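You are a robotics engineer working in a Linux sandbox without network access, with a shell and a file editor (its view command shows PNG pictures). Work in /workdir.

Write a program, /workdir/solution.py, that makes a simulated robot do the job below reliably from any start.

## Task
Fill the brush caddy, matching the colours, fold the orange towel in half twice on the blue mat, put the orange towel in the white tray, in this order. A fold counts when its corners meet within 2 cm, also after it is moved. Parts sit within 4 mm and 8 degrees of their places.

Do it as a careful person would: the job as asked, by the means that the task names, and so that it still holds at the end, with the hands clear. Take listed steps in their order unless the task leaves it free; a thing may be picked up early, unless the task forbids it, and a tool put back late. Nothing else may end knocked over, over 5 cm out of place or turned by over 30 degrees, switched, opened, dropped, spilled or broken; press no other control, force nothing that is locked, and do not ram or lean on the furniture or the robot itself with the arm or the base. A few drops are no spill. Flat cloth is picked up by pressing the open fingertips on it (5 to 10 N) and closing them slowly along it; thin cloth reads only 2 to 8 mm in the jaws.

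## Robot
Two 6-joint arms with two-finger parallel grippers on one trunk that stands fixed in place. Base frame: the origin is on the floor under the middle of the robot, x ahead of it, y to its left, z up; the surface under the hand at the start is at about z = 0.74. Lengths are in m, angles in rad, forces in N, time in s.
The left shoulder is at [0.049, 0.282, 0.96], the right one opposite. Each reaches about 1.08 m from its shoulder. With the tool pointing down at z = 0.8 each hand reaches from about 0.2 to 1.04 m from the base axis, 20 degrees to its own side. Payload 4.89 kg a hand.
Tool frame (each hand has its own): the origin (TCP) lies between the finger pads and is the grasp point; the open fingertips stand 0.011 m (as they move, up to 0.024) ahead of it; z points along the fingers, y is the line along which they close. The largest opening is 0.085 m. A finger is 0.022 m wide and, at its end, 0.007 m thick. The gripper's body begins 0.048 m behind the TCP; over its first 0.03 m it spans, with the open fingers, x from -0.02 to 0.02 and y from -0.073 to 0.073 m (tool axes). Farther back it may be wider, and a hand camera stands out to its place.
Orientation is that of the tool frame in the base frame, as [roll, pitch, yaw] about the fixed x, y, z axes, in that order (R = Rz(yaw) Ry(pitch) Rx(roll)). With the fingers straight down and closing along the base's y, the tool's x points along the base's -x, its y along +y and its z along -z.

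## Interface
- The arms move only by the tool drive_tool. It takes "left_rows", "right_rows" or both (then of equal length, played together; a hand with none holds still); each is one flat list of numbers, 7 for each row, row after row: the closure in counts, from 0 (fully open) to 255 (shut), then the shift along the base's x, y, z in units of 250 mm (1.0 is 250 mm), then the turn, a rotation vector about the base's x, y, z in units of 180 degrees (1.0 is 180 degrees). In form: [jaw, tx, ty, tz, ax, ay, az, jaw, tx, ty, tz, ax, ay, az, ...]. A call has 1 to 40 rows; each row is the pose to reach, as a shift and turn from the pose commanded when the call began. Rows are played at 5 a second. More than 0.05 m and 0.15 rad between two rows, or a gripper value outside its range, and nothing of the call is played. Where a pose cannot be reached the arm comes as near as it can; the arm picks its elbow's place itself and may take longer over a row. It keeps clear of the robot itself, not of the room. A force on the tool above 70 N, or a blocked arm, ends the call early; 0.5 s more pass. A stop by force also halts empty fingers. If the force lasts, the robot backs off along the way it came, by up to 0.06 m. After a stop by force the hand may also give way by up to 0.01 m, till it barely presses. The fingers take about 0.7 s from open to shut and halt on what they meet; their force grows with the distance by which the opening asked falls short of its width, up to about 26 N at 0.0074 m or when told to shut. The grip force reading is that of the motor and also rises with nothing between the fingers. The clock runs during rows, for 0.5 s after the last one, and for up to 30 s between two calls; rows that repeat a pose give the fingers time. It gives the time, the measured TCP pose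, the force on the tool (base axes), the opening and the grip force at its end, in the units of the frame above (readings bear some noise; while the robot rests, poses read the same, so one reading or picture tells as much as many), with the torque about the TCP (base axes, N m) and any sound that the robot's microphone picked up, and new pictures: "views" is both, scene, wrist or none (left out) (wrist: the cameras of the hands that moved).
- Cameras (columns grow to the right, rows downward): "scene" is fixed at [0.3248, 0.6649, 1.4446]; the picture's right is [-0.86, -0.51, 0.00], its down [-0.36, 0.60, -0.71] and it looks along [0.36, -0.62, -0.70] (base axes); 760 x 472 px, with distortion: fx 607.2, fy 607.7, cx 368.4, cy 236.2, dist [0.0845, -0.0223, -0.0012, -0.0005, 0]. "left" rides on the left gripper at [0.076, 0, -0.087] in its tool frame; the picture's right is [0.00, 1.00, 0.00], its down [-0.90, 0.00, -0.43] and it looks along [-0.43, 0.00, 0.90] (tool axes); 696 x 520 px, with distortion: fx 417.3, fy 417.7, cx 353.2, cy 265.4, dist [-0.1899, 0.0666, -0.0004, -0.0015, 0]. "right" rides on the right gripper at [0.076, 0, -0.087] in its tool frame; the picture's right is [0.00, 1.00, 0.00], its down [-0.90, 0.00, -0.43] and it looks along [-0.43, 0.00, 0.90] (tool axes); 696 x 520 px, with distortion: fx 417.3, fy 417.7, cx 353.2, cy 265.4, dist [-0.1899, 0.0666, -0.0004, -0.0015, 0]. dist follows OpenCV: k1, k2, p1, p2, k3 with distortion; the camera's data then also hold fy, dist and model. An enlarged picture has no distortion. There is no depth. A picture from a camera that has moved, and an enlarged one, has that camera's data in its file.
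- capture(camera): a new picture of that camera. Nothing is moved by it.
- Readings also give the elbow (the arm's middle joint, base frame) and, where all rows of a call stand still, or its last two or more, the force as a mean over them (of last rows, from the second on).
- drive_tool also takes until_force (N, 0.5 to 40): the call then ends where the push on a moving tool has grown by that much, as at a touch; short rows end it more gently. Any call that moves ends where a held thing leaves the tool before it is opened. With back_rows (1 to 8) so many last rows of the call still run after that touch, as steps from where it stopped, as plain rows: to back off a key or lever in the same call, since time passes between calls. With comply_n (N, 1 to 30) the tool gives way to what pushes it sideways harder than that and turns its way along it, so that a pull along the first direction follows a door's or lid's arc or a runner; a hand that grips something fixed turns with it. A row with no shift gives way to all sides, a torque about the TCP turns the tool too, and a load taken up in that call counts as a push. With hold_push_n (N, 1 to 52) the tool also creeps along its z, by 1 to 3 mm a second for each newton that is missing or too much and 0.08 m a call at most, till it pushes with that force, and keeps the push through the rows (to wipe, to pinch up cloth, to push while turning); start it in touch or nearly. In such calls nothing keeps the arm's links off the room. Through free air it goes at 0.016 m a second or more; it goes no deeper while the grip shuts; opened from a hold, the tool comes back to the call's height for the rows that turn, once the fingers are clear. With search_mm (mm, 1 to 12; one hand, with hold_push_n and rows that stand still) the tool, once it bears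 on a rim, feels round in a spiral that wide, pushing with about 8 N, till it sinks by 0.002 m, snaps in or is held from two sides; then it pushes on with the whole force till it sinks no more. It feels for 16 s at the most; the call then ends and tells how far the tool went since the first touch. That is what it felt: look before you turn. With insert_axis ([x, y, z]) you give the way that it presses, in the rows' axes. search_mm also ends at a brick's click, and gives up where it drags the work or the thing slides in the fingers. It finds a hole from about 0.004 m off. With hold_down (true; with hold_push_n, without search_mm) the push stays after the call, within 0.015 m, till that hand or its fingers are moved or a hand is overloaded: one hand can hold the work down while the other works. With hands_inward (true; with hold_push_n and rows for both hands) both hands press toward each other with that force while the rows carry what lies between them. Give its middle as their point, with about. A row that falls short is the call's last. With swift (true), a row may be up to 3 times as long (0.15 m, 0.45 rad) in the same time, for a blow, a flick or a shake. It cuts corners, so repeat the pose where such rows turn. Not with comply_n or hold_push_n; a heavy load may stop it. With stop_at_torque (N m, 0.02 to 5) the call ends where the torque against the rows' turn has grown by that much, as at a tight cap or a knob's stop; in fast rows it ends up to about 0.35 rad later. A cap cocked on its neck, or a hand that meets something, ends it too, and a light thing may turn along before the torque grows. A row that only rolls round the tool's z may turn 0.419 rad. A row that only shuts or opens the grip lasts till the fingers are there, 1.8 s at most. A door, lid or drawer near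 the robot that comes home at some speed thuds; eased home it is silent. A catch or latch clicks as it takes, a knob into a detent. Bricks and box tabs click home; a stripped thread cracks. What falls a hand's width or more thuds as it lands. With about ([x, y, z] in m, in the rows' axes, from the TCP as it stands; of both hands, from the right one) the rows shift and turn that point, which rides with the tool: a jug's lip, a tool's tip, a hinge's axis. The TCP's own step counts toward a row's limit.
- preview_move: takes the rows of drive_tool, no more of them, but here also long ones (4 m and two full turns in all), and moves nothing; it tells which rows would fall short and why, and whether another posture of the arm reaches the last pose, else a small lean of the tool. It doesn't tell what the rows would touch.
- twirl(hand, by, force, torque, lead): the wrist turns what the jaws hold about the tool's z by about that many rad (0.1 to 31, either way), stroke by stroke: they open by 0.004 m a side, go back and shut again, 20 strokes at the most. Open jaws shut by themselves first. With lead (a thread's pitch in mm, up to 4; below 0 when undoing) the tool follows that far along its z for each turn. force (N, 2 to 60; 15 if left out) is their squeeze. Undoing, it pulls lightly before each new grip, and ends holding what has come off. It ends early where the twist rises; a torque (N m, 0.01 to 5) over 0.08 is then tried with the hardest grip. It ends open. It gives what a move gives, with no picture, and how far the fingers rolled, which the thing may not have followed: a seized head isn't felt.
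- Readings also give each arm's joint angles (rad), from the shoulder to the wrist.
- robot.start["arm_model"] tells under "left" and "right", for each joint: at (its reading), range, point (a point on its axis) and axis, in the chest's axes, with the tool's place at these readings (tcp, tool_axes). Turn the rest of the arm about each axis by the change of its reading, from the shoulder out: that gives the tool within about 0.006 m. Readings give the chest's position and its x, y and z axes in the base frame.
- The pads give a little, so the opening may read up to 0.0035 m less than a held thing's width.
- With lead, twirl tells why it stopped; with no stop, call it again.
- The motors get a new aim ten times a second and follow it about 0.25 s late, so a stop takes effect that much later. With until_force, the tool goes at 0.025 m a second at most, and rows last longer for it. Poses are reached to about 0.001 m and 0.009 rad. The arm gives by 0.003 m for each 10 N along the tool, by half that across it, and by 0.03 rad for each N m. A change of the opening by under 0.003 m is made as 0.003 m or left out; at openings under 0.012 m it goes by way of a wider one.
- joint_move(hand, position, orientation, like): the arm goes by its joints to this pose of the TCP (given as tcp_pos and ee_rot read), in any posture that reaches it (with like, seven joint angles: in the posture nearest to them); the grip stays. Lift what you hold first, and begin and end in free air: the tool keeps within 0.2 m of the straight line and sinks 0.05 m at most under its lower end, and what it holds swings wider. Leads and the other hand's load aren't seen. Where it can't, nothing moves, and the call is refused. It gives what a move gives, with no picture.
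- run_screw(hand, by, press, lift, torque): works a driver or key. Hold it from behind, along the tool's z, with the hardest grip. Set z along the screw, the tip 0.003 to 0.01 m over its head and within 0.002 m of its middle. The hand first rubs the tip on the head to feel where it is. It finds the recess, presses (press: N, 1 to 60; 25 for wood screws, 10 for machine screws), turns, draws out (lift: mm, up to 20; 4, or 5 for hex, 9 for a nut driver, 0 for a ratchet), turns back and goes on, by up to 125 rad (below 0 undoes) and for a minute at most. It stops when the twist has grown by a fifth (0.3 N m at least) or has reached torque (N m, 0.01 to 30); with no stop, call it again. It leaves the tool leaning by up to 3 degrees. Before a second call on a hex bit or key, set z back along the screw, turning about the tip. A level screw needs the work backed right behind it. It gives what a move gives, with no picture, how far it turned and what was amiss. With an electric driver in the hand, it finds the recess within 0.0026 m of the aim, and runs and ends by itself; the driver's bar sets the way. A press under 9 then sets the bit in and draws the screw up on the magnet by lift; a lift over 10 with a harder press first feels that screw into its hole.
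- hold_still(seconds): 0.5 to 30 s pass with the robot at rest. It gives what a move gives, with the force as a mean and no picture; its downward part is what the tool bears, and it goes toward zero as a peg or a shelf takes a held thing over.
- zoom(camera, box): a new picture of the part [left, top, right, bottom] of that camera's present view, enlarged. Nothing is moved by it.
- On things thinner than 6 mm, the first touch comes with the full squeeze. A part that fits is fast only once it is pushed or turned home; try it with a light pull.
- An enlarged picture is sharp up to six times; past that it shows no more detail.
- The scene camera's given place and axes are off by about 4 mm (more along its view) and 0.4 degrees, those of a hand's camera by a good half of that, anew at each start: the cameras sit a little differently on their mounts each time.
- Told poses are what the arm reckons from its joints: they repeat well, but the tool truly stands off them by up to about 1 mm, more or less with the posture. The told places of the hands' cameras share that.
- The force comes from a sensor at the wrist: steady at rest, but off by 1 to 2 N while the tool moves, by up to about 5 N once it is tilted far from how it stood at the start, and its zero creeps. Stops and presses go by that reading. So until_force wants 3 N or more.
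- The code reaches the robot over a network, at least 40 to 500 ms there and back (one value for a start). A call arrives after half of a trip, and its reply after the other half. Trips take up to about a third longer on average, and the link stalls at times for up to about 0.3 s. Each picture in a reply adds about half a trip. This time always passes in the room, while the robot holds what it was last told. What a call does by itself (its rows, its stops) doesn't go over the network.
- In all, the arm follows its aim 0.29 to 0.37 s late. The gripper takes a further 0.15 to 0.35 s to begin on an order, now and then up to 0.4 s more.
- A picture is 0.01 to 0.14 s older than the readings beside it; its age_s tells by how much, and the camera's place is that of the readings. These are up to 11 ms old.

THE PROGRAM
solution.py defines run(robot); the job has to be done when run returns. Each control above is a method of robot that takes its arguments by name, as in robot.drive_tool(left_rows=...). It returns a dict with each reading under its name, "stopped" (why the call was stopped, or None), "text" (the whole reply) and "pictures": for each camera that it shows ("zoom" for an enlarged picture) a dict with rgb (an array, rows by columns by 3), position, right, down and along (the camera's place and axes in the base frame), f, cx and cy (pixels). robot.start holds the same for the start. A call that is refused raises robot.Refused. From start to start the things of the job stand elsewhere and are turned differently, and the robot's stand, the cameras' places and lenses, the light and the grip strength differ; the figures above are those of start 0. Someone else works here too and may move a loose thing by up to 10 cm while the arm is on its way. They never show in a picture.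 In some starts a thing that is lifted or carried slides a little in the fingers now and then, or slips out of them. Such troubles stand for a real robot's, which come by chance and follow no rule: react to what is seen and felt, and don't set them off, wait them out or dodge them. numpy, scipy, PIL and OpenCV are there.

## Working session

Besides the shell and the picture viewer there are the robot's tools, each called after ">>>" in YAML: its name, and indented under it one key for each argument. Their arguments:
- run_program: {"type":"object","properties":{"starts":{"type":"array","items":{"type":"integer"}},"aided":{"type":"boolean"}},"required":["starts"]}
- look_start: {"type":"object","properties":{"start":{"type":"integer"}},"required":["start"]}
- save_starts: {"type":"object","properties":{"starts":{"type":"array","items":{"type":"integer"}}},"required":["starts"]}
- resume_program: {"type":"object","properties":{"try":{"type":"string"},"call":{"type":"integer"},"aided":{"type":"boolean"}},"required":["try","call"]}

Start 0 reads:
time_s: 0.0
left_tcp_pos: [0.6104, 0.2401, 1.0794]
left_ee_rot: [-3.141, 0.0, -3.141]
left_contact_force: [0.0, 0.0, 0.0]
left_moment: [0.0, 0.0, 0.0]
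left_grip_width: 0.0851
left_grasp_force: 0.1
left_joint angles: [0.082, 0.178, 0.0, 1.538, 1.717, 1.571, 0.082]
left_elbow: [0.135, 0.407, 1.3781]
right_tcp_pos: [0.5257, -0.1945, 1.0325]
right_ee_rot: [3.141, 0.002, -3.14]
right_contact_force: [0.0, 0.0, 0.0]
right_moment: [0.0, 0.0, 0.0]
right_grip_width: 0.0851
right_grasp_force: 0.0
right_joint angles: [0.188, 0.054, 0.0, 1.799, 1.855, 1.571, 0.188]
right_elbow: [0.0819, -0.409, 1.3839]
chest position: [-0.0001, 0.0001, 0.96]
chest axes: [[1.0, 0.0, 0.0], [0.0, 1.0, 0.0], [0.0, 0.0, 1.0]]
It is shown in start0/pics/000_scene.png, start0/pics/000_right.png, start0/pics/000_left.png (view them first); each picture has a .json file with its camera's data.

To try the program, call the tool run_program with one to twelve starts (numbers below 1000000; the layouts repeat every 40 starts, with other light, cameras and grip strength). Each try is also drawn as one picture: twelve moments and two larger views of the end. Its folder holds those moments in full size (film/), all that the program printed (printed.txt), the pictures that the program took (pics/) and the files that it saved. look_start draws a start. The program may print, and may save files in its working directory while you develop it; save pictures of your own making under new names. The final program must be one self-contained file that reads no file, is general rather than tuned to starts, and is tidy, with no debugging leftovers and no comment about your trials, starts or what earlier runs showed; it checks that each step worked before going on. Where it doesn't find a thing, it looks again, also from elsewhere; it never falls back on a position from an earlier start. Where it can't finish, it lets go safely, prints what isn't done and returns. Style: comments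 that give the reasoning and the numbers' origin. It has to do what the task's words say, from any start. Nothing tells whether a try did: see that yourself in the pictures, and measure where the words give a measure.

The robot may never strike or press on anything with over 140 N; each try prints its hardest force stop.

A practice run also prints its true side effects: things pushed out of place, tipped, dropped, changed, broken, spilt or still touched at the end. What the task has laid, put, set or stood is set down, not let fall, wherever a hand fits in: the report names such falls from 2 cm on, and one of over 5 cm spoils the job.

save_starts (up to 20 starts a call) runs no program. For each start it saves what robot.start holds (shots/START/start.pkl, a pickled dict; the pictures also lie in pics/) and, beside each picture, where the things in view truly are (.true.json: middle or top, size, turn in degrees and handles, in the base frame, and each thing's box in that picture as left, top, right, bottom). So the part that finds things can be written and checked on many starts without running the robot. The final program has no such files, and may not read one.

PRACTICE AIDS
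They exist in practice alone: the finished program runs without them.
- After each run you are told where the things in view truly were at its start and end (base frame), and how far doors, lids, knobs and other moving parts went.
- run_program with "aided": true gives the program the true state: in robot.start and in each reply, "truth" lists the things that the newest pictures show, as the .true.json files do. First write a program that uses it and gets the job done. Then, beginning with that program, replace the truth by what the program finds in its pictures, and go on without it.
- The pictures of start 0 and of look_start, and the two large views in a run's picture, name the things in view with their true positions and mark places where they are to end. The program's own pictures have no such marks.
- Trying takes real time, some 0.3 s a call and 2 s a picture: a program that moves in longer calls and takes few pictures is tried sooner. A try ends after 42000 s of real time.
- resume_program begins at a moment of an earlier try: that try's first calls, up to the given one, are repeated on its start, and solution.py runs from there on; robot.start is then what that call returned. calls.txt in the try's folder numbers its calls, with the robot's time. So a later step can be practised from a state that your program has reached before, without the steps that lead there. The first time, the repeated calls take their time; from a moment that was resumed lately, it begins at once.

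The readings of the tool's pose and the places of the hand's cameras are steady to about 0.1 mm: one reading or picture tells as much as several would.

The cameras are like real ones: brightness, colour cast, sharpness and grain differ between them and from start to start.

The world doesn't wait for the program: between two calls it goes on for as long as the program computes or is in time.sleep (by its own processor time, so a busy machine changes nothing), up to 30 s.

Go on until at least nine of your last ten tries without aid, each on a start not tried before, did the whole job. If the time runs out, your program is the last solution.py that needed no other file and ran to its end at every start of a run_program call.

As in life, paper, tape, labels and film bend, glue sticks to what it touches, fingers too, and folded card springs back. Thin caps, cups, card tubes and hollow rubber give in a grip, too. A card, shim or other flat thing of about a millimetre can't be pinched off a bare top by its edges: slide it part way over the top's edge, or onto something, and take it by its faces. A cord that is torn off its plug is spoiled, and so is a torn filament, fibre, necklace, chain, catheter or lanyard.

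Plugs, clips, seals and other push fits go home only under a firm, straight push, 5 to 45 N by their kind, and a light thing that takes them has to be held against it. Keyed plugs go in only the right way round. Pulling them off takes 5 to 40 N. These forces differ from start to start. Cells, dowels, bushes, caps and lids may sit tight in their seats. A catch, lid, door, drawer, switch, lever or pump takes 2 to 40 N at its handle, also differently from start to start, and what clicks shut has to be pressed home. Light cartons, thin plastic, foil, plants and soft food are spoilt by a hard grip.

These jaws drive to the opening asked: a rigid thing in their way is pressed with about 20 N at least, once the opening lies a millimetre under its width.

```bash
cd /workdir && ls -laR . | head -50 && cat start0/pics/*.json && nproc && free -g && python3 -c "import cv2, scipy, numpy; print(cv2.__version__, scipy.__version__, numpy.__version__)"; python3 --version
```

```text
.:
total 16
drwxr-xr-x  4 agent agent 4096 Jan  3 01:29 .
drwxr-xr-x 22 root  root  4096 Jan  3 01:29 ..
drwxr-xr-x  2 agent agent 4096 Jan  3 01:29 pics
drwxr-xr-x  3 agent agent 4096 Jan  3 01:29 start0

./pics:
total 8
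drwxr-xr-x 2 agent agent 4096 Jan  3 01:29 .
drwxr-xr-x 4 agent agent 4096 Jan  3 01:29 ..

./start0:
total 12
drwxr-xr-x 3 agent agent 4096 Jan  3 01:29 .
drwxr-xr-x 4 agent agent 4096 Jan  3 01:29 ..
drwxr-xr-x 2 agent agent 4096 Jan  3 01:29 pics

./start0/pics:
total 1344
drwxr-xr-x 2 agent agent   4096 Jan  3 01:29 .
drwxr-xr-x 3 agent agent   4096 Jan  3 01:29 ..
-rw-r--r-- 1 agent agent    264 Jan  1  1970 000_left.json
-rw-r--r-- 1 agent agent 483434 Jan  1  1970 000_left.png
-rw-r--r-- 1 agent agent    275 Jan  1  1970 000_right.json
-rw-r--r-- 1 agent agent 483110 Jan  1  1970 000_right.png
-rw-r--r-- 1 agent agent    279 Jan  1  1970 000_scene.json
-rw-r--r-- 1 agent agent 383719 Jan  1  1970 000_scene.png
{"position": [0.5359, 0.2399, 1.1658], "right": [0.0, 1.0, -0.0001], "down": [0.9028, -0.0, 0.43], "along": [0.43, -0.0, -0.9028], "f": 417.3, "cx": 353.2, "cy": 265.4, "fy": 417.7, "dist": [-0.1899, 0.0666, -0.0004, -0.0015, 0], "model": "radial", "age_s": 0.052}{"position": [0.4489, -0.195, 1.1181], "right": [-0.0008, 1.0, -0.0001], "down": [0.9024, 0.0007, 0.4309], "along": [0.4309, 0.0002, -0.9024], "f": 417.3, "cx": 353.2, "cy": 265.4, "fy": 417.7, "dist": [-0.1899, 0.0666, -0.0004, -0.0015, 0], "model": "radial", "age_s": 0.05}{"position": [0.3248, 0.6649, 1.4446], "right": [-0.8609, -0.5088, 0.0], "down": [-0.3559, 0.6022, -0.7146], "along": [0.3636, -0.6152, -0.6995], "f": 607.2, "cx": 368.4, "cy": 236.2, "fy": 607.7, "dist": [0.0845, -0.0223, -0.0012, -0.0005, 0], "model": "radial", "age_s": 0.111}2
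               total        used        free      shared  buff/cache   available
Mem:               3           0           3           0           0           3
Swap:              0           0           0
4.12.0 1.16.1 2.3.5
Python 3.13.15
```

View /workdir/start0/pics/000_scene.png

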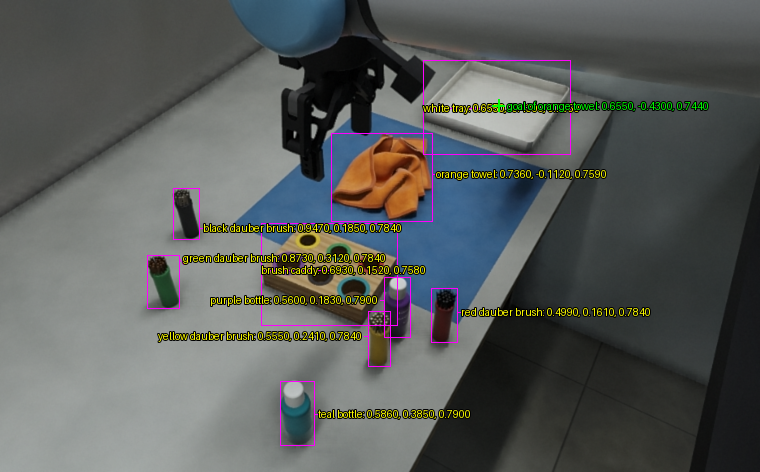

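View /workdir/start0/pics/000_left.png

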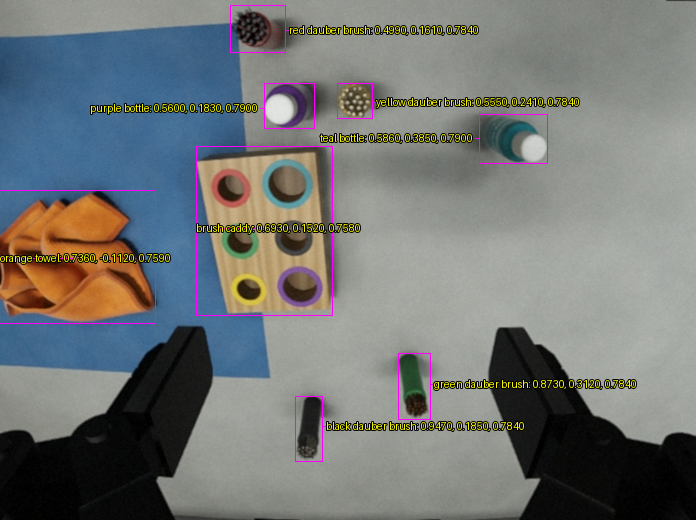

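View /workdir/start0/pics/000_right.png

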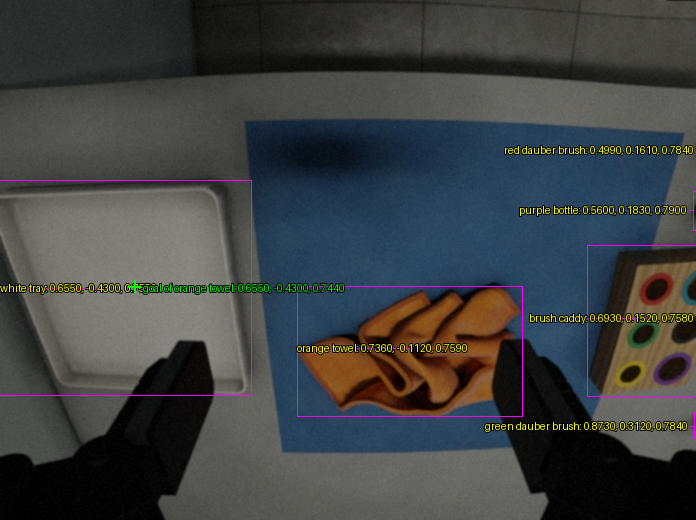

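>>> save_starts:
  starts: [0,1,2,3,4,5,6,7,8,9,10,11,12,13,14,15,16,17,18,19]

```text
shots/0: start.pkl, pics/000_scene.true.json, pics/000_right.true.json, pics/000_left.true.json
shots/1: start.pkl, pics/000_scene.true.json, pics/000_right.true.json, pics/000_left.true.json
shots/2: start.pkl, pics/000_scene.true.json, pics/000_right.true.json, pics/000_left.true.json
shots/3: start.pkl, pics/000_scene.true.json, pics/000_right.true.json, pics/000_left.true.json
shots/4: start.pkl, pics/000_scene.true.json, pics/000_right.true.json, pics/000_left.true.json
shots/5: start.pkl, pics/000_scene.true.json, pics/000_right.true.json, pics/000_left.true.json
shots/6: start.pkl, pics/000_scene.true.json, pics/000_right.true.json, pics/000_left.true.json
shots/7: start.pkl, pics/000_scene.true.json, pics/000_right.true.json, pics/000_left.true.json
shots/8: start.pkl, pics/000_scene.true.json, pics/000_right.true.json, pics/000_left.true.json
shots/9: start.pkl, pics/000_scene.true.json, pics/000_right.true.json, pics/000_left.true.json
shots/10: start.pkl, pics/000_scene.true.json, pics/000_right.true.json, pics/000_left.true.json
shots/11: start.pkl, pics/000_scene.true.json, pics/000_right.true.json, pics/000_left.true.json
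shots/12: start.pkl, pics/000_scene.true.json, pics/000_right.true.json, pics/000_left.true.json
shots/13: start.pkl, pics/000_scene.true.json, pics/000_right.true.json, pics/000_left.true.json
shots/14: start.pkl, pics/000_scene.true.json, pics/000_right.true.json, pics/000_left.true.json
shots/15: start.pkl, pics/000_scene.true.json, pics/000_right.true.json, pics/000_left.true.json
shots/16: start.pkl, pics/000_scene.true.json, pics/000_right.true.json, pics/000_left.true.json
shots/17: start.pkl, pics/000_scene.true.json, pics/000_right.true.json, pics/000_left.true.json
shots/18: start.pkl, pics/000_scene.true.json, pics/000_right.true.json, pics/000_left.true.json
shots/19: start.pkl, pics/000_scene.true.json, pics/000_right.true.json, pics/000_left.true.json
```

```bash
cd /workdir && ls shots/0 shots/0/pics && cat shots/0/pics/000_scene.true.json && python3 -c "
import pickle
d=pickle.load(open('shots/0/start.pkl','rb'))
for k,v in d.items():
    if k=='pictures':
        for c,p in v.items():
            print(c,{kk:(vv if kk!='rgb' else vv.shape) for kk,vv in p.items()})
    else: print(k,repr(v))
"
```

```text
shots/0:
pics
start.pkl

shots/0/pics:
000_left.json
000_left.png
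000_left.true.json
000_right.json
000_right.png
000_right.true.json
000_scene.json
000_scene.png
000_scene.true.json
{"time_s": 0.0, "things": [{"name": "brush caddy", "centre": [0.693, 0.152, 0.758], "size": [0.17, 0.115, 0.036], "yaw": 3.0, "tilt": 0, "foot_top_z": [0.74, 0.776], "box": [261, 223, 397, 325]}, {"name": "red dauber brush", "centre": [0.499, 0.161, 0.784], "size": [0.027, 0.027, 0.088], "yaw": 125.0, "tilt": 0, "foot_top_z": [0.74, 0.828], "box": [431, 288, 457, 342]}, {"name": "green dauber brush", "centre": [0.873, 0.312, 0.784], "size": [0.027, 0.027, 0.088], "yaw": -97.0, "tilt": 0, "foot_top_z": [0.74, 0.828], "box": [147, 255, 179, 308]}, {"name": "yellow dauber brush", "centre": [0.555, 0.241, 0.784], "size": [0.027, 0.027, 0.088], "yaw": -149.0, "tilt": 0, "foot_top_z": [0.74, 0.828], "box": [368, 311, 390, 366]}, {"name": "black dauber brush", "centre": [0.947, 0.185, 0.784], "size": [0.027, 0.027, 0.088], "yaw": 174.0, "tilt": 0, "foot_top_z": [0.74, 0.828], "box": [173, 188, 199, 239]}, {"name": "teal bottle", "centre": [0.586, 0.385, 0.79], "size": [0.035, 0.035, 0.1], "yaw": -17.0, "tilt": 0, "foot_top_z": [0.74, 0.84], "box": [280, 381, 314, 445]}, {"name": "purple bottle", "centre": [0.56, 0.183, 0.79], "size": [0.035, 0.035, 0.1], "yaw": -91.0, "tilt": 0, "foot_top_z": [0.74, 0.84], "box": [384, 277, 410, 337]}, {"name": "orange towel", "centre": [0.736, -0.112, 0.759], "corners": [[0.647, -0.043, 0.755], [0.731, -0.257, 0.743], [0.798, -0.219, 0.747], [0.79, -0.004, 0.754]], "top_z": 0.811, "own_corners": [[0.68, -0.013, 0.743], [0.654, -0.122, 0.743], [0.731, -0.257, 0.743], [0.727, -0.036, 0.777]], "lies_open": 0.31, "box": [331, 133, 432, 221]}, {"name": "blue mat", "top": [0.695, -0.08, 0.74], "size": [0.42, 0.42], "yaw": 90.0}, {"name":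 "tray", "top": [0.655, -0.43, 0.744], "size": [0.229, 0.229], "yaw": -90.0}, {"name": "white tray", "centre": [0.655, -0.43, 0.755], "size": [0.235, 0.235, 0.03], "yaw": -90.0, "tilt": 0, "foot_top_z": [0.74, 0.77], "box": [423, 60, 570, 154]}]}stopped None
text 'time_s: 0.0\nleft_tcp_pos: [0.6104, 0.2401, 1.0794]\nleft_ee_rot: [-3.141, 0.0, -3.141]\nleft_contact_force: [0.0, 0.0, 0.0]\nleft_moment: [0.0, 0.0, 0.0]\nleft_grip_width: 0.0851\nleft_grasp_force: 0.1\nleft_joint angles: [0.082, 0.178, 0.0, 1.538, 1.717, 1.571, 0.082]\nleft_elbow: [0.135, 0.407, 1.3781]\nright_tcp_pos: [0.5257, -0.1945, 1.0325]\nright_ee_rot: [3.141, 0.002, -3.14]\nright_contact_force: [0.0, 0.0, 0.0]\nright_moment: [0.0, 0.0, 0.0]\nright_grip_width: 0.0851\nright_grasp_force: 0.0\nright_joint angles: [0.188, 0.054, 0.0, 1.799, 1.855, 1.571, 0.188]\nright_elbow: [0.0819, -0.409, 1.3839]\nchest position: [-0.0001, 0.0001, 0.96]\nchest axes: [[1.0, 0.0, 0.0], [0.0, 1.0, 0.0], [0.0, 0.0, 1.0]]'
time_s 0.0
left_tcp_pos [0.6104, 0.2401, 1.0794]
left_ee_rot [-3.141, 0.0, -3.141]
left_contact_force [0.0, 0.0, 0.0]
left_moment [0.0, 0.0, 0.0]
left_grip_width 0.0851
left_grasp_force 0.1
left_joint angles [0.082, 0.178, 0.0, 1.538, 1.717, 1.571, 0.082]
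left_elbow [0.135, 0.407, 1.3781]
right_tcp_pos [0.5257, -0.1945, 1.0325]
right_ee_rot [3.141, 0.002, -3.14]
right_contact_force [0.0, 0.0, 0.0]
right_moment [0.0, 0.0, 0.0]
right_grip_width 0.0851
right_grasp_force 0.0
right_joint angles [0.188, 0.054, 0.0, 1.799, 1.855, 1.571, 0.188]
right_elbow [0.0819, -0.409, 1.3839]
chest position [-0.0001, 0.0001, 0.96]
chest axes [[1.0, 0.0, 0.0], [0.0, 1.0, 0.0], [0.0, 0.0, 1.0]]
scene {'position': array([0.3248, 0.6649, 1.4446]), 'right': array([-0.8609, -0.5088,  0.    ]), 'down': array([-0.3559,  0.6022, -0.7146]), 'along': array([ 0.3636, -0.6152, -0.6995]), 'f': 607.2, 'cx': 368.4, 'cy': 236.2, 'fy': 607.7, 'dist': array([ 0.0845, -0.0223, -0.0012, -0.0005,  0.    ]), 'model': 'radial', 'age_s': 0.111, 'rgb': (472, 760, 3)}
right {'position': array([ 0.4489, -0.195 ,  1.1181]), 'right': array([-8.e-04,  1.e+00, -1.e-04]), 'down': array([9.024e-01, 7.000e-04, 4.309e-01]), 'along': array([ 4.309e-01,  2.000e-04, -9.024e-01]), 'f': 417.3, 'cx': 353.2, 'cy': 265.4, 'fy': 417.7, 'dist': array([-0.1899,  0.0666, -0.0004, -0.0015,  0.    ]), 'model': 'radial', 'age_s': 0.05, 'rgb': (520, 696, 3)}
left {'position': array([0.5359, 0.2399, 1.1658]), 'right': array([ 0.e+00,  1.e+00, -1.e-04]), 'down': array([ 0.9028, -0.    ,  0.43  ]), 'along': array([ 0.43  , -0.    , -0.9028]), 'f': 417.3, 'cx': 353.2, 'cy': 265.4, 'fy': 417.7, 'dist': array([-0.1899,  0.0666, -0.0004, -0.0015,  0.    ]), 'model': 'radial', 'age_s': 0.052, 'rgb': (520, 696, 3)}
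arm_model {'left': {'at': [0.08238, 0.17872, 0.0, 1.53781, 1.71671, 1.57045, 0.08255], 'range': [[-2.96706, 2.96706], [-1.65806, 1.95477], [0.0, 0.0], [0.03491, 2.86234], [-1.15192, 4.76475], [-2.96706, 2.96706], [-3.05433, 3.05433]], 'point': [[0.06, 0.42, 0.0], [0.0486, 0.2825, 0.0], [0.0486, 0.2825, 0.0], [0.1347, 0.4068, 0.4182], [0.5213, 0.3749, 0.3613], [0.5108, 0.2483, 0.3613], [0.6105, 0.2401, 0.2613]], 'axis': [[0.0, 0.0, -1.0], [0.0823, 0.9966, 0.0], [0.0, 0.0, 0.0], [0.0823, 0.9966, 0.0], [-0.0823, -0.9966, 0.0], [0.9966, -0.0823, 0.0002], [-0.0002, 0.0004, 1.0]], 'slides': [False, False, False, False, False, False, False], 'tcp': [0.6105, 0.24, 0.1193], 'tool_axes': [[-1.0, -0.0002, -0.0002], [-0.0002, 1.0, -0.0004], [0.0002, -0.0004, -1.0]]}, 'right': {'at': [0.18919, 0.0548, 0.0, 1.80013, 1.85598, 1.57132, 0.18815], 'range': [[-2.96706, 2.96706], [-1.65806, 1.95477], [0.0, 0.0], [0.03491, 2.86234], [-1.15192, 4.76475], [-2.96706, 2.96706], [-3.05433, 3.05433]], 'point': [[0.06, -0.42, 0.0], [0.0341, -0.2845, 0.0], [0.0341, -0.2845, 0.0], [0.0816, -0.4087, 0.4244], [0.4511, -0.338, 0.3144], [0.4272, -0.2132, 0.3144], [0.5256, -0.1945, 0.2145]], 'axis': [[0.0, 0.0, 1.0], [-0.1881, 0.9822, 0.0], [0.0, 0.0, 0.0], [-0.1881, 0.9822, 0.0], [0.1881, -0.9822, 0.0], [-0.9822, -0.1881, -0.0009], [0.001, -0.0003, -1.0]], 'slides': [False, False, False, False, False, False, False], 'tcp': [0.5257, -0.1945, 0.0725], 'tool_axes': [[-1.0, -0.0011, -0.001], [-0.0011, 1.0, -0.0003], [0.001, -0.0003, -1.0]]}}
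```

>>> save_starts:
  starts: [20,21,22,23,24,25,26,27,28,29,30,31,32,33,34,35,36,37,38,39]

```text
shots/20: start.pkl, pics/000_scene.true.json, pics/000_right.true.json, pics/000_left.true.json
shots/21: start.pkl, pics/000_scene.true.json, pics/000_right.true.json, pics/000_left.true.json
shots/22: start.pkl, pics/000_scene.true.json, pics/000_right.true.json, pics/000_left.true.json
shots/23: start.pkl, pics/000_scene.true.json, pics/000_right.true.json, pics/000_left.true.json
shots/24: start.pkl, pics/000_scene.true.json, pics/000_right.true.json, pics/000_left.true.json
shots/25: start.pkl, pics/000_scene.true.json, pics/000_right.true.json, pics/000_left.true.json
shots/26: start.pkl, pics/000_scene.true.json, pics/000_right.true.json, pics/000_left.true.json
shots/27: start.pkl, pics/000_scene.true.json, pics/000_right.true.json, pics/000_left.true.json
shots/28: start.pkl, pics/000_scene.true.json, pics/000_right.true.json, pics/000_left.true.json
shots/29: start.pkl, pics/000_scene.true.json, pics/000_right.true.json, pics/000_left.true.json
shots/30: start.pkl, pics/000_scene.true.json, pics/000_right.true.json, pics/000_left.true.json
shots/31: start.pkl, pics/000_scene.true.json, pics/000_right.true.json, pics/000_left.true.json
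shots/32: start.pkl, pics/000_scene.true.json, pics/000_right.true.json, pics/000_left.true.json
shots/33: start.pkl, pics/000_scene.true.json, pics/000_right.true.json, pics/000_left.true.json
shots/34: start.pkl, pics/000_scene.true.json, pics/000_right.true.json, pics/000_left.true.json
shots/35: start.pkl, pics/000_scene.true.json, pics/000_right.true.json, pics/000_left.true.json
shots/36: start.pkl, pics/000_scene.true.json, pics/000_right.true.json, pics/000_left.true.json
shots/37: start.pkl, pics/000_scene.true.json, pics/000_right.true.json, pics/000_left.true.json
shots/38: start.pkl, pics/000_scene.true.json, pics/000_right.true.json, pics/000_left.true.json
shots/39: start.pkl, pics/000_scene.true.json, pics/000_right.true.json, pics/000_left.true.json
```

```bash
cd /workdir && mkdir -p dev view && cat > dev/mont.py <<'E'
import sys, cv2, numpy as np
def mont(paths, cols, out, scale=1.0, labels=None):
    ims=[]
    for i,p in enumerate(paths):
        im=cv2.imread(p) if isinstance(p,str) else p.copy()
        im=cv2.resize(im,None,fx=scale,fy=scale,interpolation=cv2.INTER_AREA)
        lab=labels[i] if labels else (p[-28:] if isinstance(p,str) else str(i))
        cv2.putText(im,lab,(4,14),0,0.45,(0,255,255),1)
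        ims.append(im)
    h=max(i.shape[0] for i in ims); w=max(i.shape[1] for i in ims)
    rows=(len(ims)+cols-1)//cols
    M=np.zeros((rows*h,cols*w,3),np.uint8)
    for k,im in enumerate(ims):
        M[(k//cols)*h:(k//cols)*h+im.shape[0],(k%cols)*w:(k%cols)*w+im.shape[1]]=im
    cv2.imwrite(out,M)
if __name__=='__main__':
    mont(sys.argv[4:],int(sys.argv[2]),sys.argv[1],float(sys.argv[3]))
E
python3 dev/mont.py view/a.png 4 0.62 $(for i in $(seq 0 19); do echo shots/$i/pics/000_scene.png; done)
```

```text
(no output)
```

View /workdir/view/a.png

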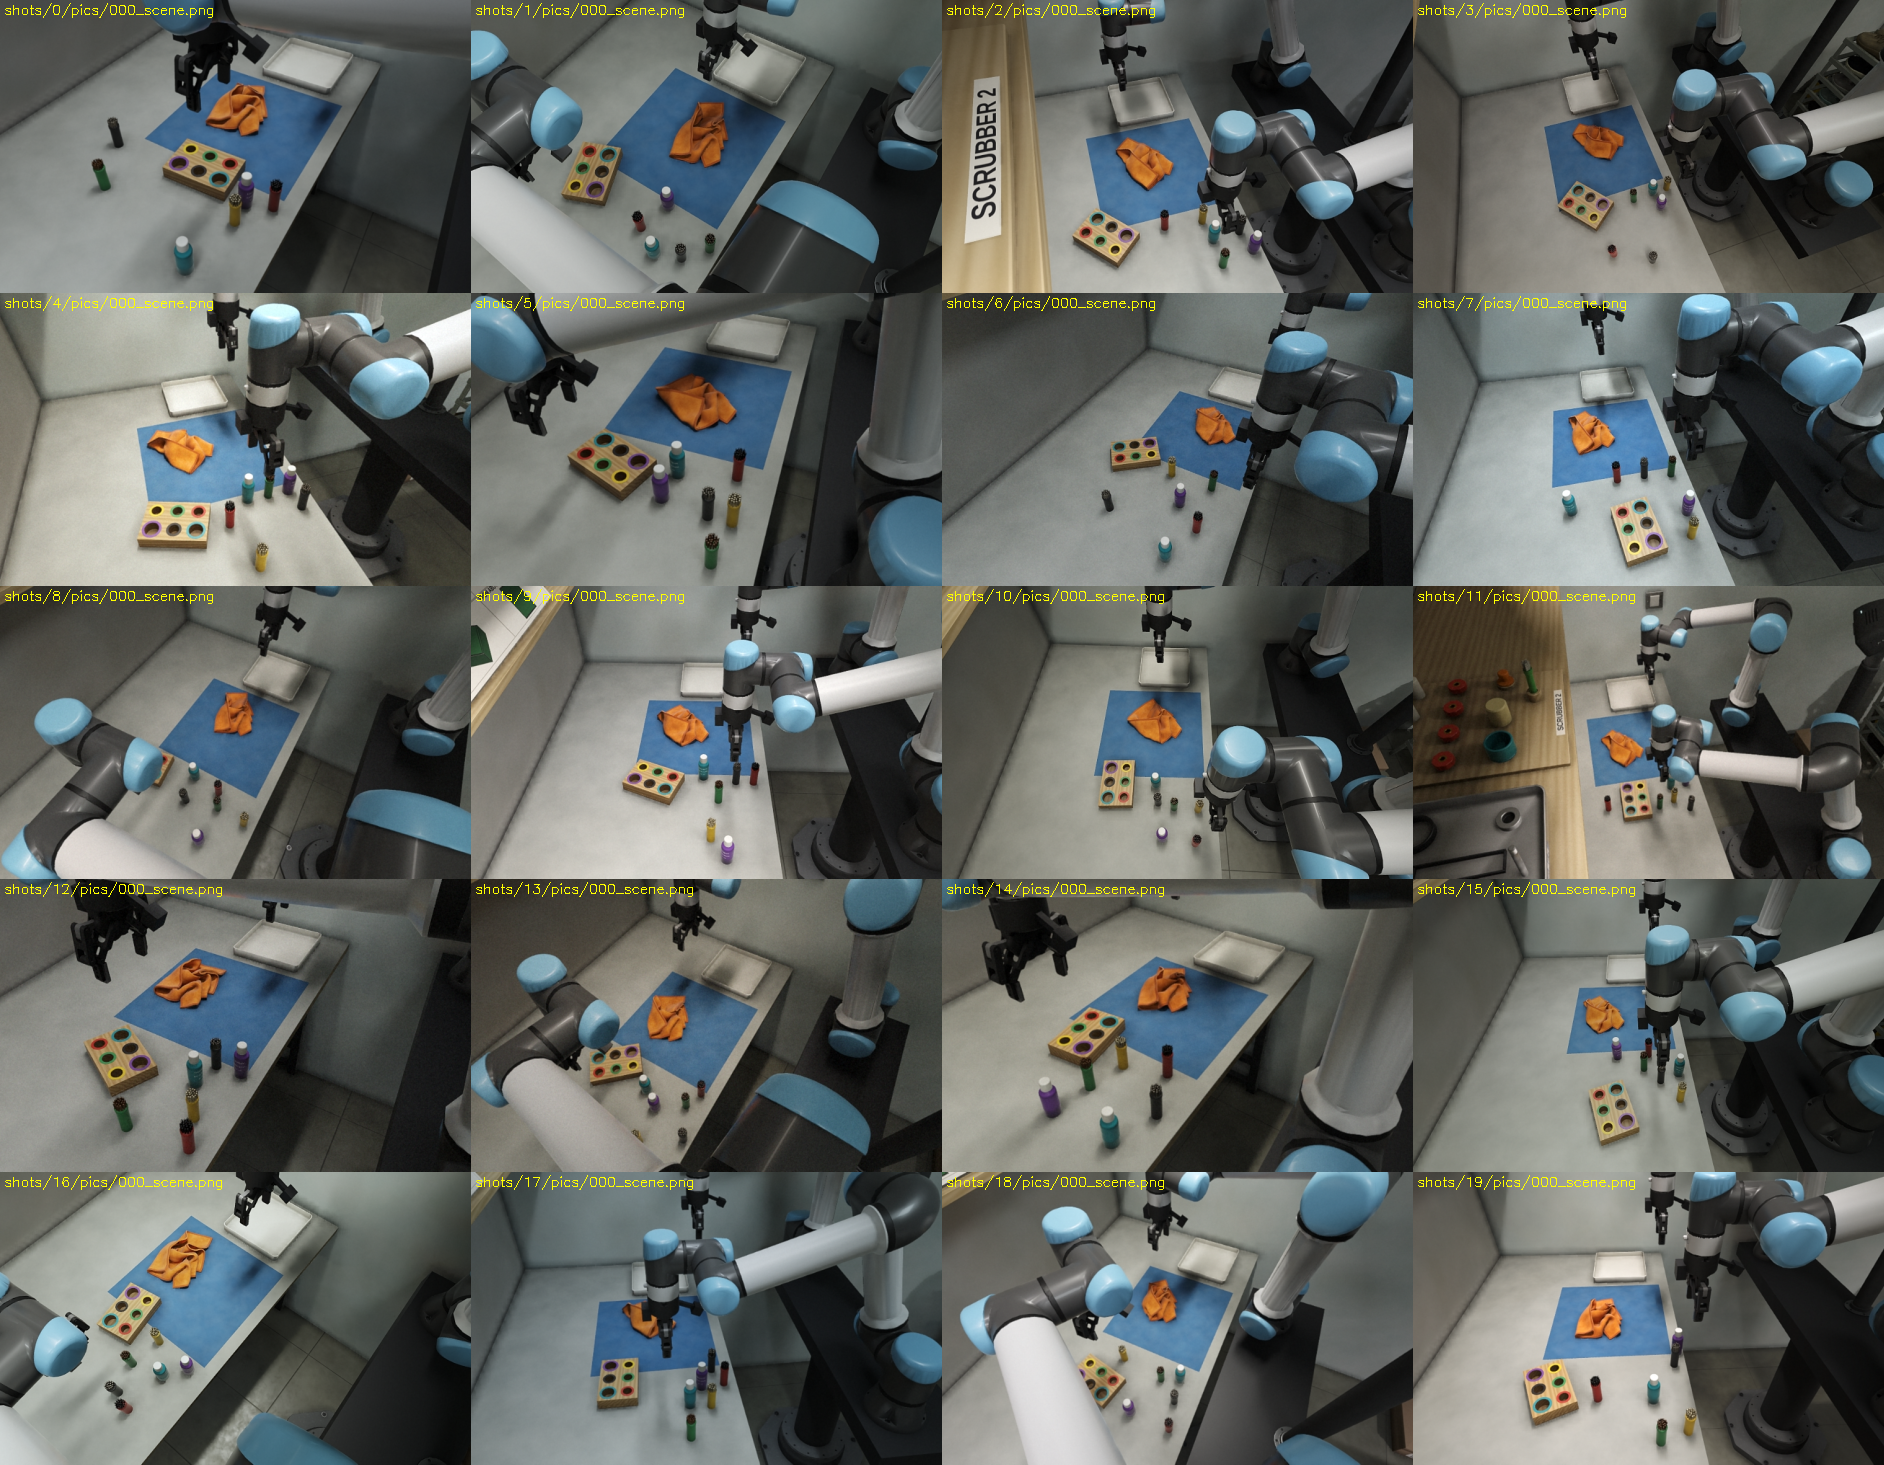

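```bash
cd /workdir && python3 dev/mont.py view/a.png 4 0.62 $(for i in $(seq 20 39); do echo shots/$i/pics/000_scene.png; done); python3 - <<'E'
import json,pickle,numpy as np
for s in range(40):
    T={}
    for c in ['scene','left','right']:
        for t in json.load(open(f'shots/{s}/pics/000_{c}.true.json'))['things']:
            T[t['name']]=t
    d=pickle.load(open(f'shots/{s}/start.pkl','rb'))
    def g(n,k='centre'): 
        return T[n][k] if n in T else None
    print(s,'caddy',g('brush caddy'),g('brush caddy','yaw'),'mat',g('blue mat','top'),g('blue mat','size'),g('blue mat','yaw'),'tray',g('white tray'),g('white tray','size'),g('white tray','yaw'),'tw',g('orange towel'),g('orange towel','lies_open'),len(T))
    if s==1: print(sorted(T))
E
```

```text
0 caddy [0.693, 0.152, 0.758] 3.0 mat [0.695, -0.08, 0.74] [0.42, 0.42] 90.0 tray [0.655, -0.43, 0.755] [0.235, 0.235, 0.03] -90.0 tw [0.736, -0.112, 0.759] 0.31 11
1 caddy [0.715, 0.13, 0.758] 111.0 mat [0.545, -0.13, 0.74] [0.42, 0.42] 90.0 tray [0.505, -0.48, 0.755] [0.235, 0.235, 0.03] -90.0 tw [0.527, -0.15, 0.759] 0.29 11
['black dauber brush', 'blue mat', 'brush caddy', 'green dauber brush', 'orange towel', 'purple bottle', 'red dauber brush', 'teal bottle', 'tray', 'white tray', 'yellow dauber brush']
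2 caddy [0.85, 0.11, 0.758] 132.0 mat [0.645, -0.13, 0.74] [0.42, 0.42] 90.0 tray [0.605, -0.48, 0.755] [0.235, 0.235, 0.03] -90.0 tw [0.667, -0.154, 0.759] 0.29 11
3 caddy [0.803, 0.147, 0.758] 131.0 mat [0.695, -0.08, 0.74] [0.42, 0.42] 90.0 tray [0.655, -0.43, 0.755] [0.235, 0.235, 0.03] -90.0 tw [0.688, -0.132, 0.759] 0.29 11
4 caddy [0.892, 0.18, 0.758] -20.0 mat [0.745, -0.08, 0.74] [0.42, 0.42] 90.0 tray [0.705, -0.43, 0.755] [0.235, 0.235, 0.03] -90.0 tw [0.819, -0.118, 0.76] 0.3 11
5 caddy [0.619, 0.237, 0.758] 161.0 mat [0.495, -0.08, 0.74] [0.42, 0.42] 90.0 tray None None None tw [0.509, -0.048, 0.759] 0.34 10
6 caddy [0.924, 0.107, 0.758] -144.0 mat [0.745, -0.13, 0.74] [0.42, 0.42] 90.0 tray [0.705, -0.48, 0.755] [0.235, 0.235, 0.03] -90.0 tw [0.725, -0.175, 0.76] 0.27 11
7 caddy [0.658, 0.346, 0.758] 98.0 mat [0.695, -0.08, 0.74] [0.42, 0.42] 90.0 tray [0.655, -0.43, 0.755] [0.235, 0.235, 0.03] -90.0 tw [0.76, -0.109, 0.759] 0.3 11
8 caddy [0.842, 0.166, 0.758] 9.0 mat [0.645, -0.13, 0.74] [0.42, 0.42] 90.0 tray [0.605, -0.48, 0.755] [0.235, 0.235, 0.03] -90.0 tw [0.668, -0.2, 0.76] 0.28 11
9 caddy [0.829, 0.18, 0.758] -22.0 mat [0.695, -0.08, 0.74] [0.42, 0.42] 90.0 tray [0.655, -0.43, 0.755] [0.235, 0.235, 0.03] -90.0 tw [0.75, -0.117, 0.76] 0.31 11
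10 caddy [0.806, 0.165, 0.758] -88.0 mat [0.695, -0.08, 0.74] [0.42, 0.42] 90.0 tray [0.655, -0.43, 0.755] [0.235, 0.235, 0.03] -90.0 tw [0.68, -0.115, 0.759] 0.33 11
11 caddy [0.644, -0.057, 0.758] -92.0 mat [0.595, -0.38, 0.74] [0.42, 0.42] 90.0 tray [0.555, -0.73, 0.755] [0.235, 0.235, 0.03] -90.0 tw [0.657, -0.364, 0.761] 0.27 11
12 caddy [0.769, 0.253, 0.758] 153.0 mat [0.695, -0.08, 0.74] [0.42, 0.42] 90.0 tray [0.655, -0.43, 0.755] [0.235, 0.235, 0.03] -90.0 tw [0.793, -0.097, 0.76] 0.29 11
13 caddy [0.706, 0.104, 0.758] -136.0 mat [0.595, -0.18, 0.74] [0.42, 0.42] 90.0 tray [0.555, -0.53, 0.755] [0.235, 0.235, 0.03] -90.0 tw [0.668, -0.161, 0.76] 0.3 11
14 caddy [0.689, 0.17, 0.758] 97.0 mat [0.595, -0.08, 0.74] [0.42, 0.42] 90.0 tray [0.555, -0.43, 0.755] [0.235, 0.235, 0.03] -90.0 tw [0.651, -0.128, 0.759] 0.29 11
15 caddy [0.671, 0.33, 0.758] 107.0 mat [0.645, -0.13, 0.74] [0.42, 0.42] 90.0 tray [0.605, -0.48, 0.755] [0.235, 0.235, 0.03] -90.0 tw [0.73, -0.127, 0.76] 0.29 11
16 caddy [0.829, 0.141, 0.758] -81.0 mat [0.745, -0.08, 0.74] [0.42, 0.42] 90.0 tray [0.705, -0.43, 0.755] [0.235, 0.235, 0.03] -90.0 tw [0.845, -0.115, 0.759] 0.32 11
17 caddy [0.811, 0.183, 0.758] -91.0 mat [0.695, -0.08, 0.74] [0.42, 0.42] 90.0 tray [0.655, -0.43, 0.755] [0.235, 0.235, 0.03] -90.0 tw [0.709, -0.145, 0.76] 0.28 11
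18 caddy [0.551, 0.066, 0.758] -11.0 mat [0.445, -0.33, 0.74] [0.42, 0.42] 90.0 tray [0.405, -0.68, 0.755] [0.235, 0.235, 0.03] -90.0 tw [0.511, -0.35, 0.761] 0.27 11
19 caddy [0.954, 0.263, 0.758] -68.0 mat [0.795, -0.08, 0.74] [0.42, 0.42] 90.0 tray [0.755, -0.43, 0.755] [0.235, 0.235, 0.03] -90.0 tw [0.828, -0.055, 0.759] 0.3 11
20 caddy [0.874, 0.219, 0.758] 52.0 mat [0.745, -0.13, 0.74] [0.42, 0.42] 90.0 tray None None None tw [0.753, -0.167, 0.76] 0.29 10
21 caddy [0.779, 0.148, 0.758] 103.0 mat [0.795, -0.08, 0.74] [0.42, 0.42] 90.0 tray [0.755, -0.43, 0.755] [0.235, 0.235, 0.03] -90.0 tw [0.832, -0.15, 0.76] 0.28 11
22 caddy [0.839, 0.147, 0.758] 55.0 mat [0.695, -0.08, 0.74] [0.42, 0.42] 90.0 tray [0.655, -0.43, 0.755] [0.235, 0.235, 0.03] -90.0 tw [0.659, -0.094, 0.759] 0.29 11
23 caddy [0.843, 0.156, 0.758] -149.0 mat [0.695, -0.08, 0.74] [0.42, 0.42] 90.0 tray [0.655, -0.43, 0.755] [0.235, 0.235, 0.03] -90.0 tw [0.715, -0.013, 0.759] 0.29 11
24 caddy [0.658, 0.176, 0.758] -158.0 mat [0.495, -0.08, 0.74] [0.42, 0.42] 90.0 tray [0.455, -0.43, 0.755] [0.235, 0.235, 0.03] -90.0 tw [0.537, -0.148, 0.759] 0.31 11
25 caddy [0.654, 0.191, 0.758] -91.0 mat [0.595, -0.08, 0.74] [0.42, 0.42] 90.0 tray [0.555, -0.43, 0.755] [0.235, 0.235, 0.03] -90.0 tw [0.565, -0.07, 0.759] 0.29 11
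26 caddy [0.839, 0.359, 0.758] -123.0 mat [0.745, -0.08, 0.74] [0.42, 0.42] 90.0 tray [0.705, -0.43, 0.755] [0.235, 0.235, 0.03] -90.0 tw [0.852, -0.111, 0.759] 0.3 11
27 caddy [0.788, 0.175, 0.758] -81.0 mat [0.645, -0.08, 0.74] [0.42, 0.42] 90.0 tray [0.605, -0.43, 0.755] [0.235, 0.235, 0.03] -90.0 tw [0.705, -0.137, 0.761] 0.27 11
28 caddy [0.68, 0.165, 0.758] -95.0 mat [0.595, -0.08, 0.74] [0.42, 0.42] 90.0 tray [0.555, -0.43, 0.755] [0.235, 0.235, 0.03] -90.0 tw [0.65, -0.145, 0.76] 0.3 11
29 caddy [0.793, 0.156, 0.758] -21.0 mat [0.645, -0.13, 0.74] [0.42, 0.42] 90.0 tray [0.605, -0.48, 0.755] [0.235, 0.235, 0.03] -90.0 tw [0.763, -0.134, 0.759] 0.3 11
30 caddy [0.838, 0.228, 0.758] 68.0 mat [0.645, -0.08, 0.74] [0.42, 0.42] 90.0 tray [0.605, -0.43, 0.755] [0.235, 0.235, 0.03] -90.0 tw [0.755, -0.126, 0.759] 0.29 11
31 caddy [0.827, 0.124, 0.758] -104.0 mat [0.745, -0.18, 0.74] [0.42, 0.42] 90.0 tray [0.705, -0.53, 0.755] [0.235, 0.235, 0.03] -90.0 tw [0.78, -0.261, 0.76] 0.29 11
32 caddy [0.847, 0.176, 0.758] -106.0 mat [0.695, -0.13, 0.74] [0.42, 0.42] 90.0 tray [0.655, -0.48, 0.755] [0.235, 0.235, 0.03] -90.0 tw [0.812, -0.149, 0.76] 0.3 11
33 caddy [0.667, 0.16, 0.758] -121.0 mat [0.595, -0.08, 0.74] [0.42, 0.42] 90.0 tray [0.555, -0.43, 0.755] [0.235, 0.235, 0.03] -90.0 tw [0.629, -0.136, 0.759] 0.3 11
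34 caddy [0.836, 0.166, 0.758] -65.0 mat [0.645, -0.08, 0.74] [0.42, 0.42] 90.0 tray [0.605, -0.43, 0.755] [0.235, 0.235, 0.03] -90.0 tw [0.666, -0.1, 0.76] 0.28 11
35 caddy [0.88, 0.23, 0.758] -71.0 mat [0.645, -0.13, 0.74] [0.42, 0.42] 90.0 tray [0.605, -0.48, 0.755] [0.235, 0.235, 0.03] -90.0 tw [0.711, -0.16, 0.76] 0.28 11
36 caddy [0.825, 0.189, 0.758] 117.0 mat [0.695, -0.08, 0.74] [0.42, 0.42] 90.0 tray [0.655, -0.43, 0.755] [0.235, 0.235, 0.03] -90.0 tw [0.774, -0.043, 0.76] 0.31 11
37 caddy [0.859, 0.193, 0.758] 138.0 mat [0.695, -0.08, 0.74] [0.42, 0.42] 90.0 tray [0.655, -0.43, 0.755] [0.235, 0.235, 0.03] -90.0 tw [0.79, -0.119, 0.759] 0.3 11
38 caddy [0.893, 0.123, 0.758] -23.0 mat [0.795, -0.13, 0.74] [0.42, 0.42] 90.0 tray None None None tw [0.842, -0.17, 0.759] 0.3 10
39 caddy [0.698, 0.349, 0.758] -102.0 mat [0.695, -0.08, 0.74] [0.42, 0.42] 90.0 tray [0.655, -0.43, 0.755] [0.235, 0.235, 0.03] -90.0 tw [0.726, -0.098, 0.759] 0.3 11
```

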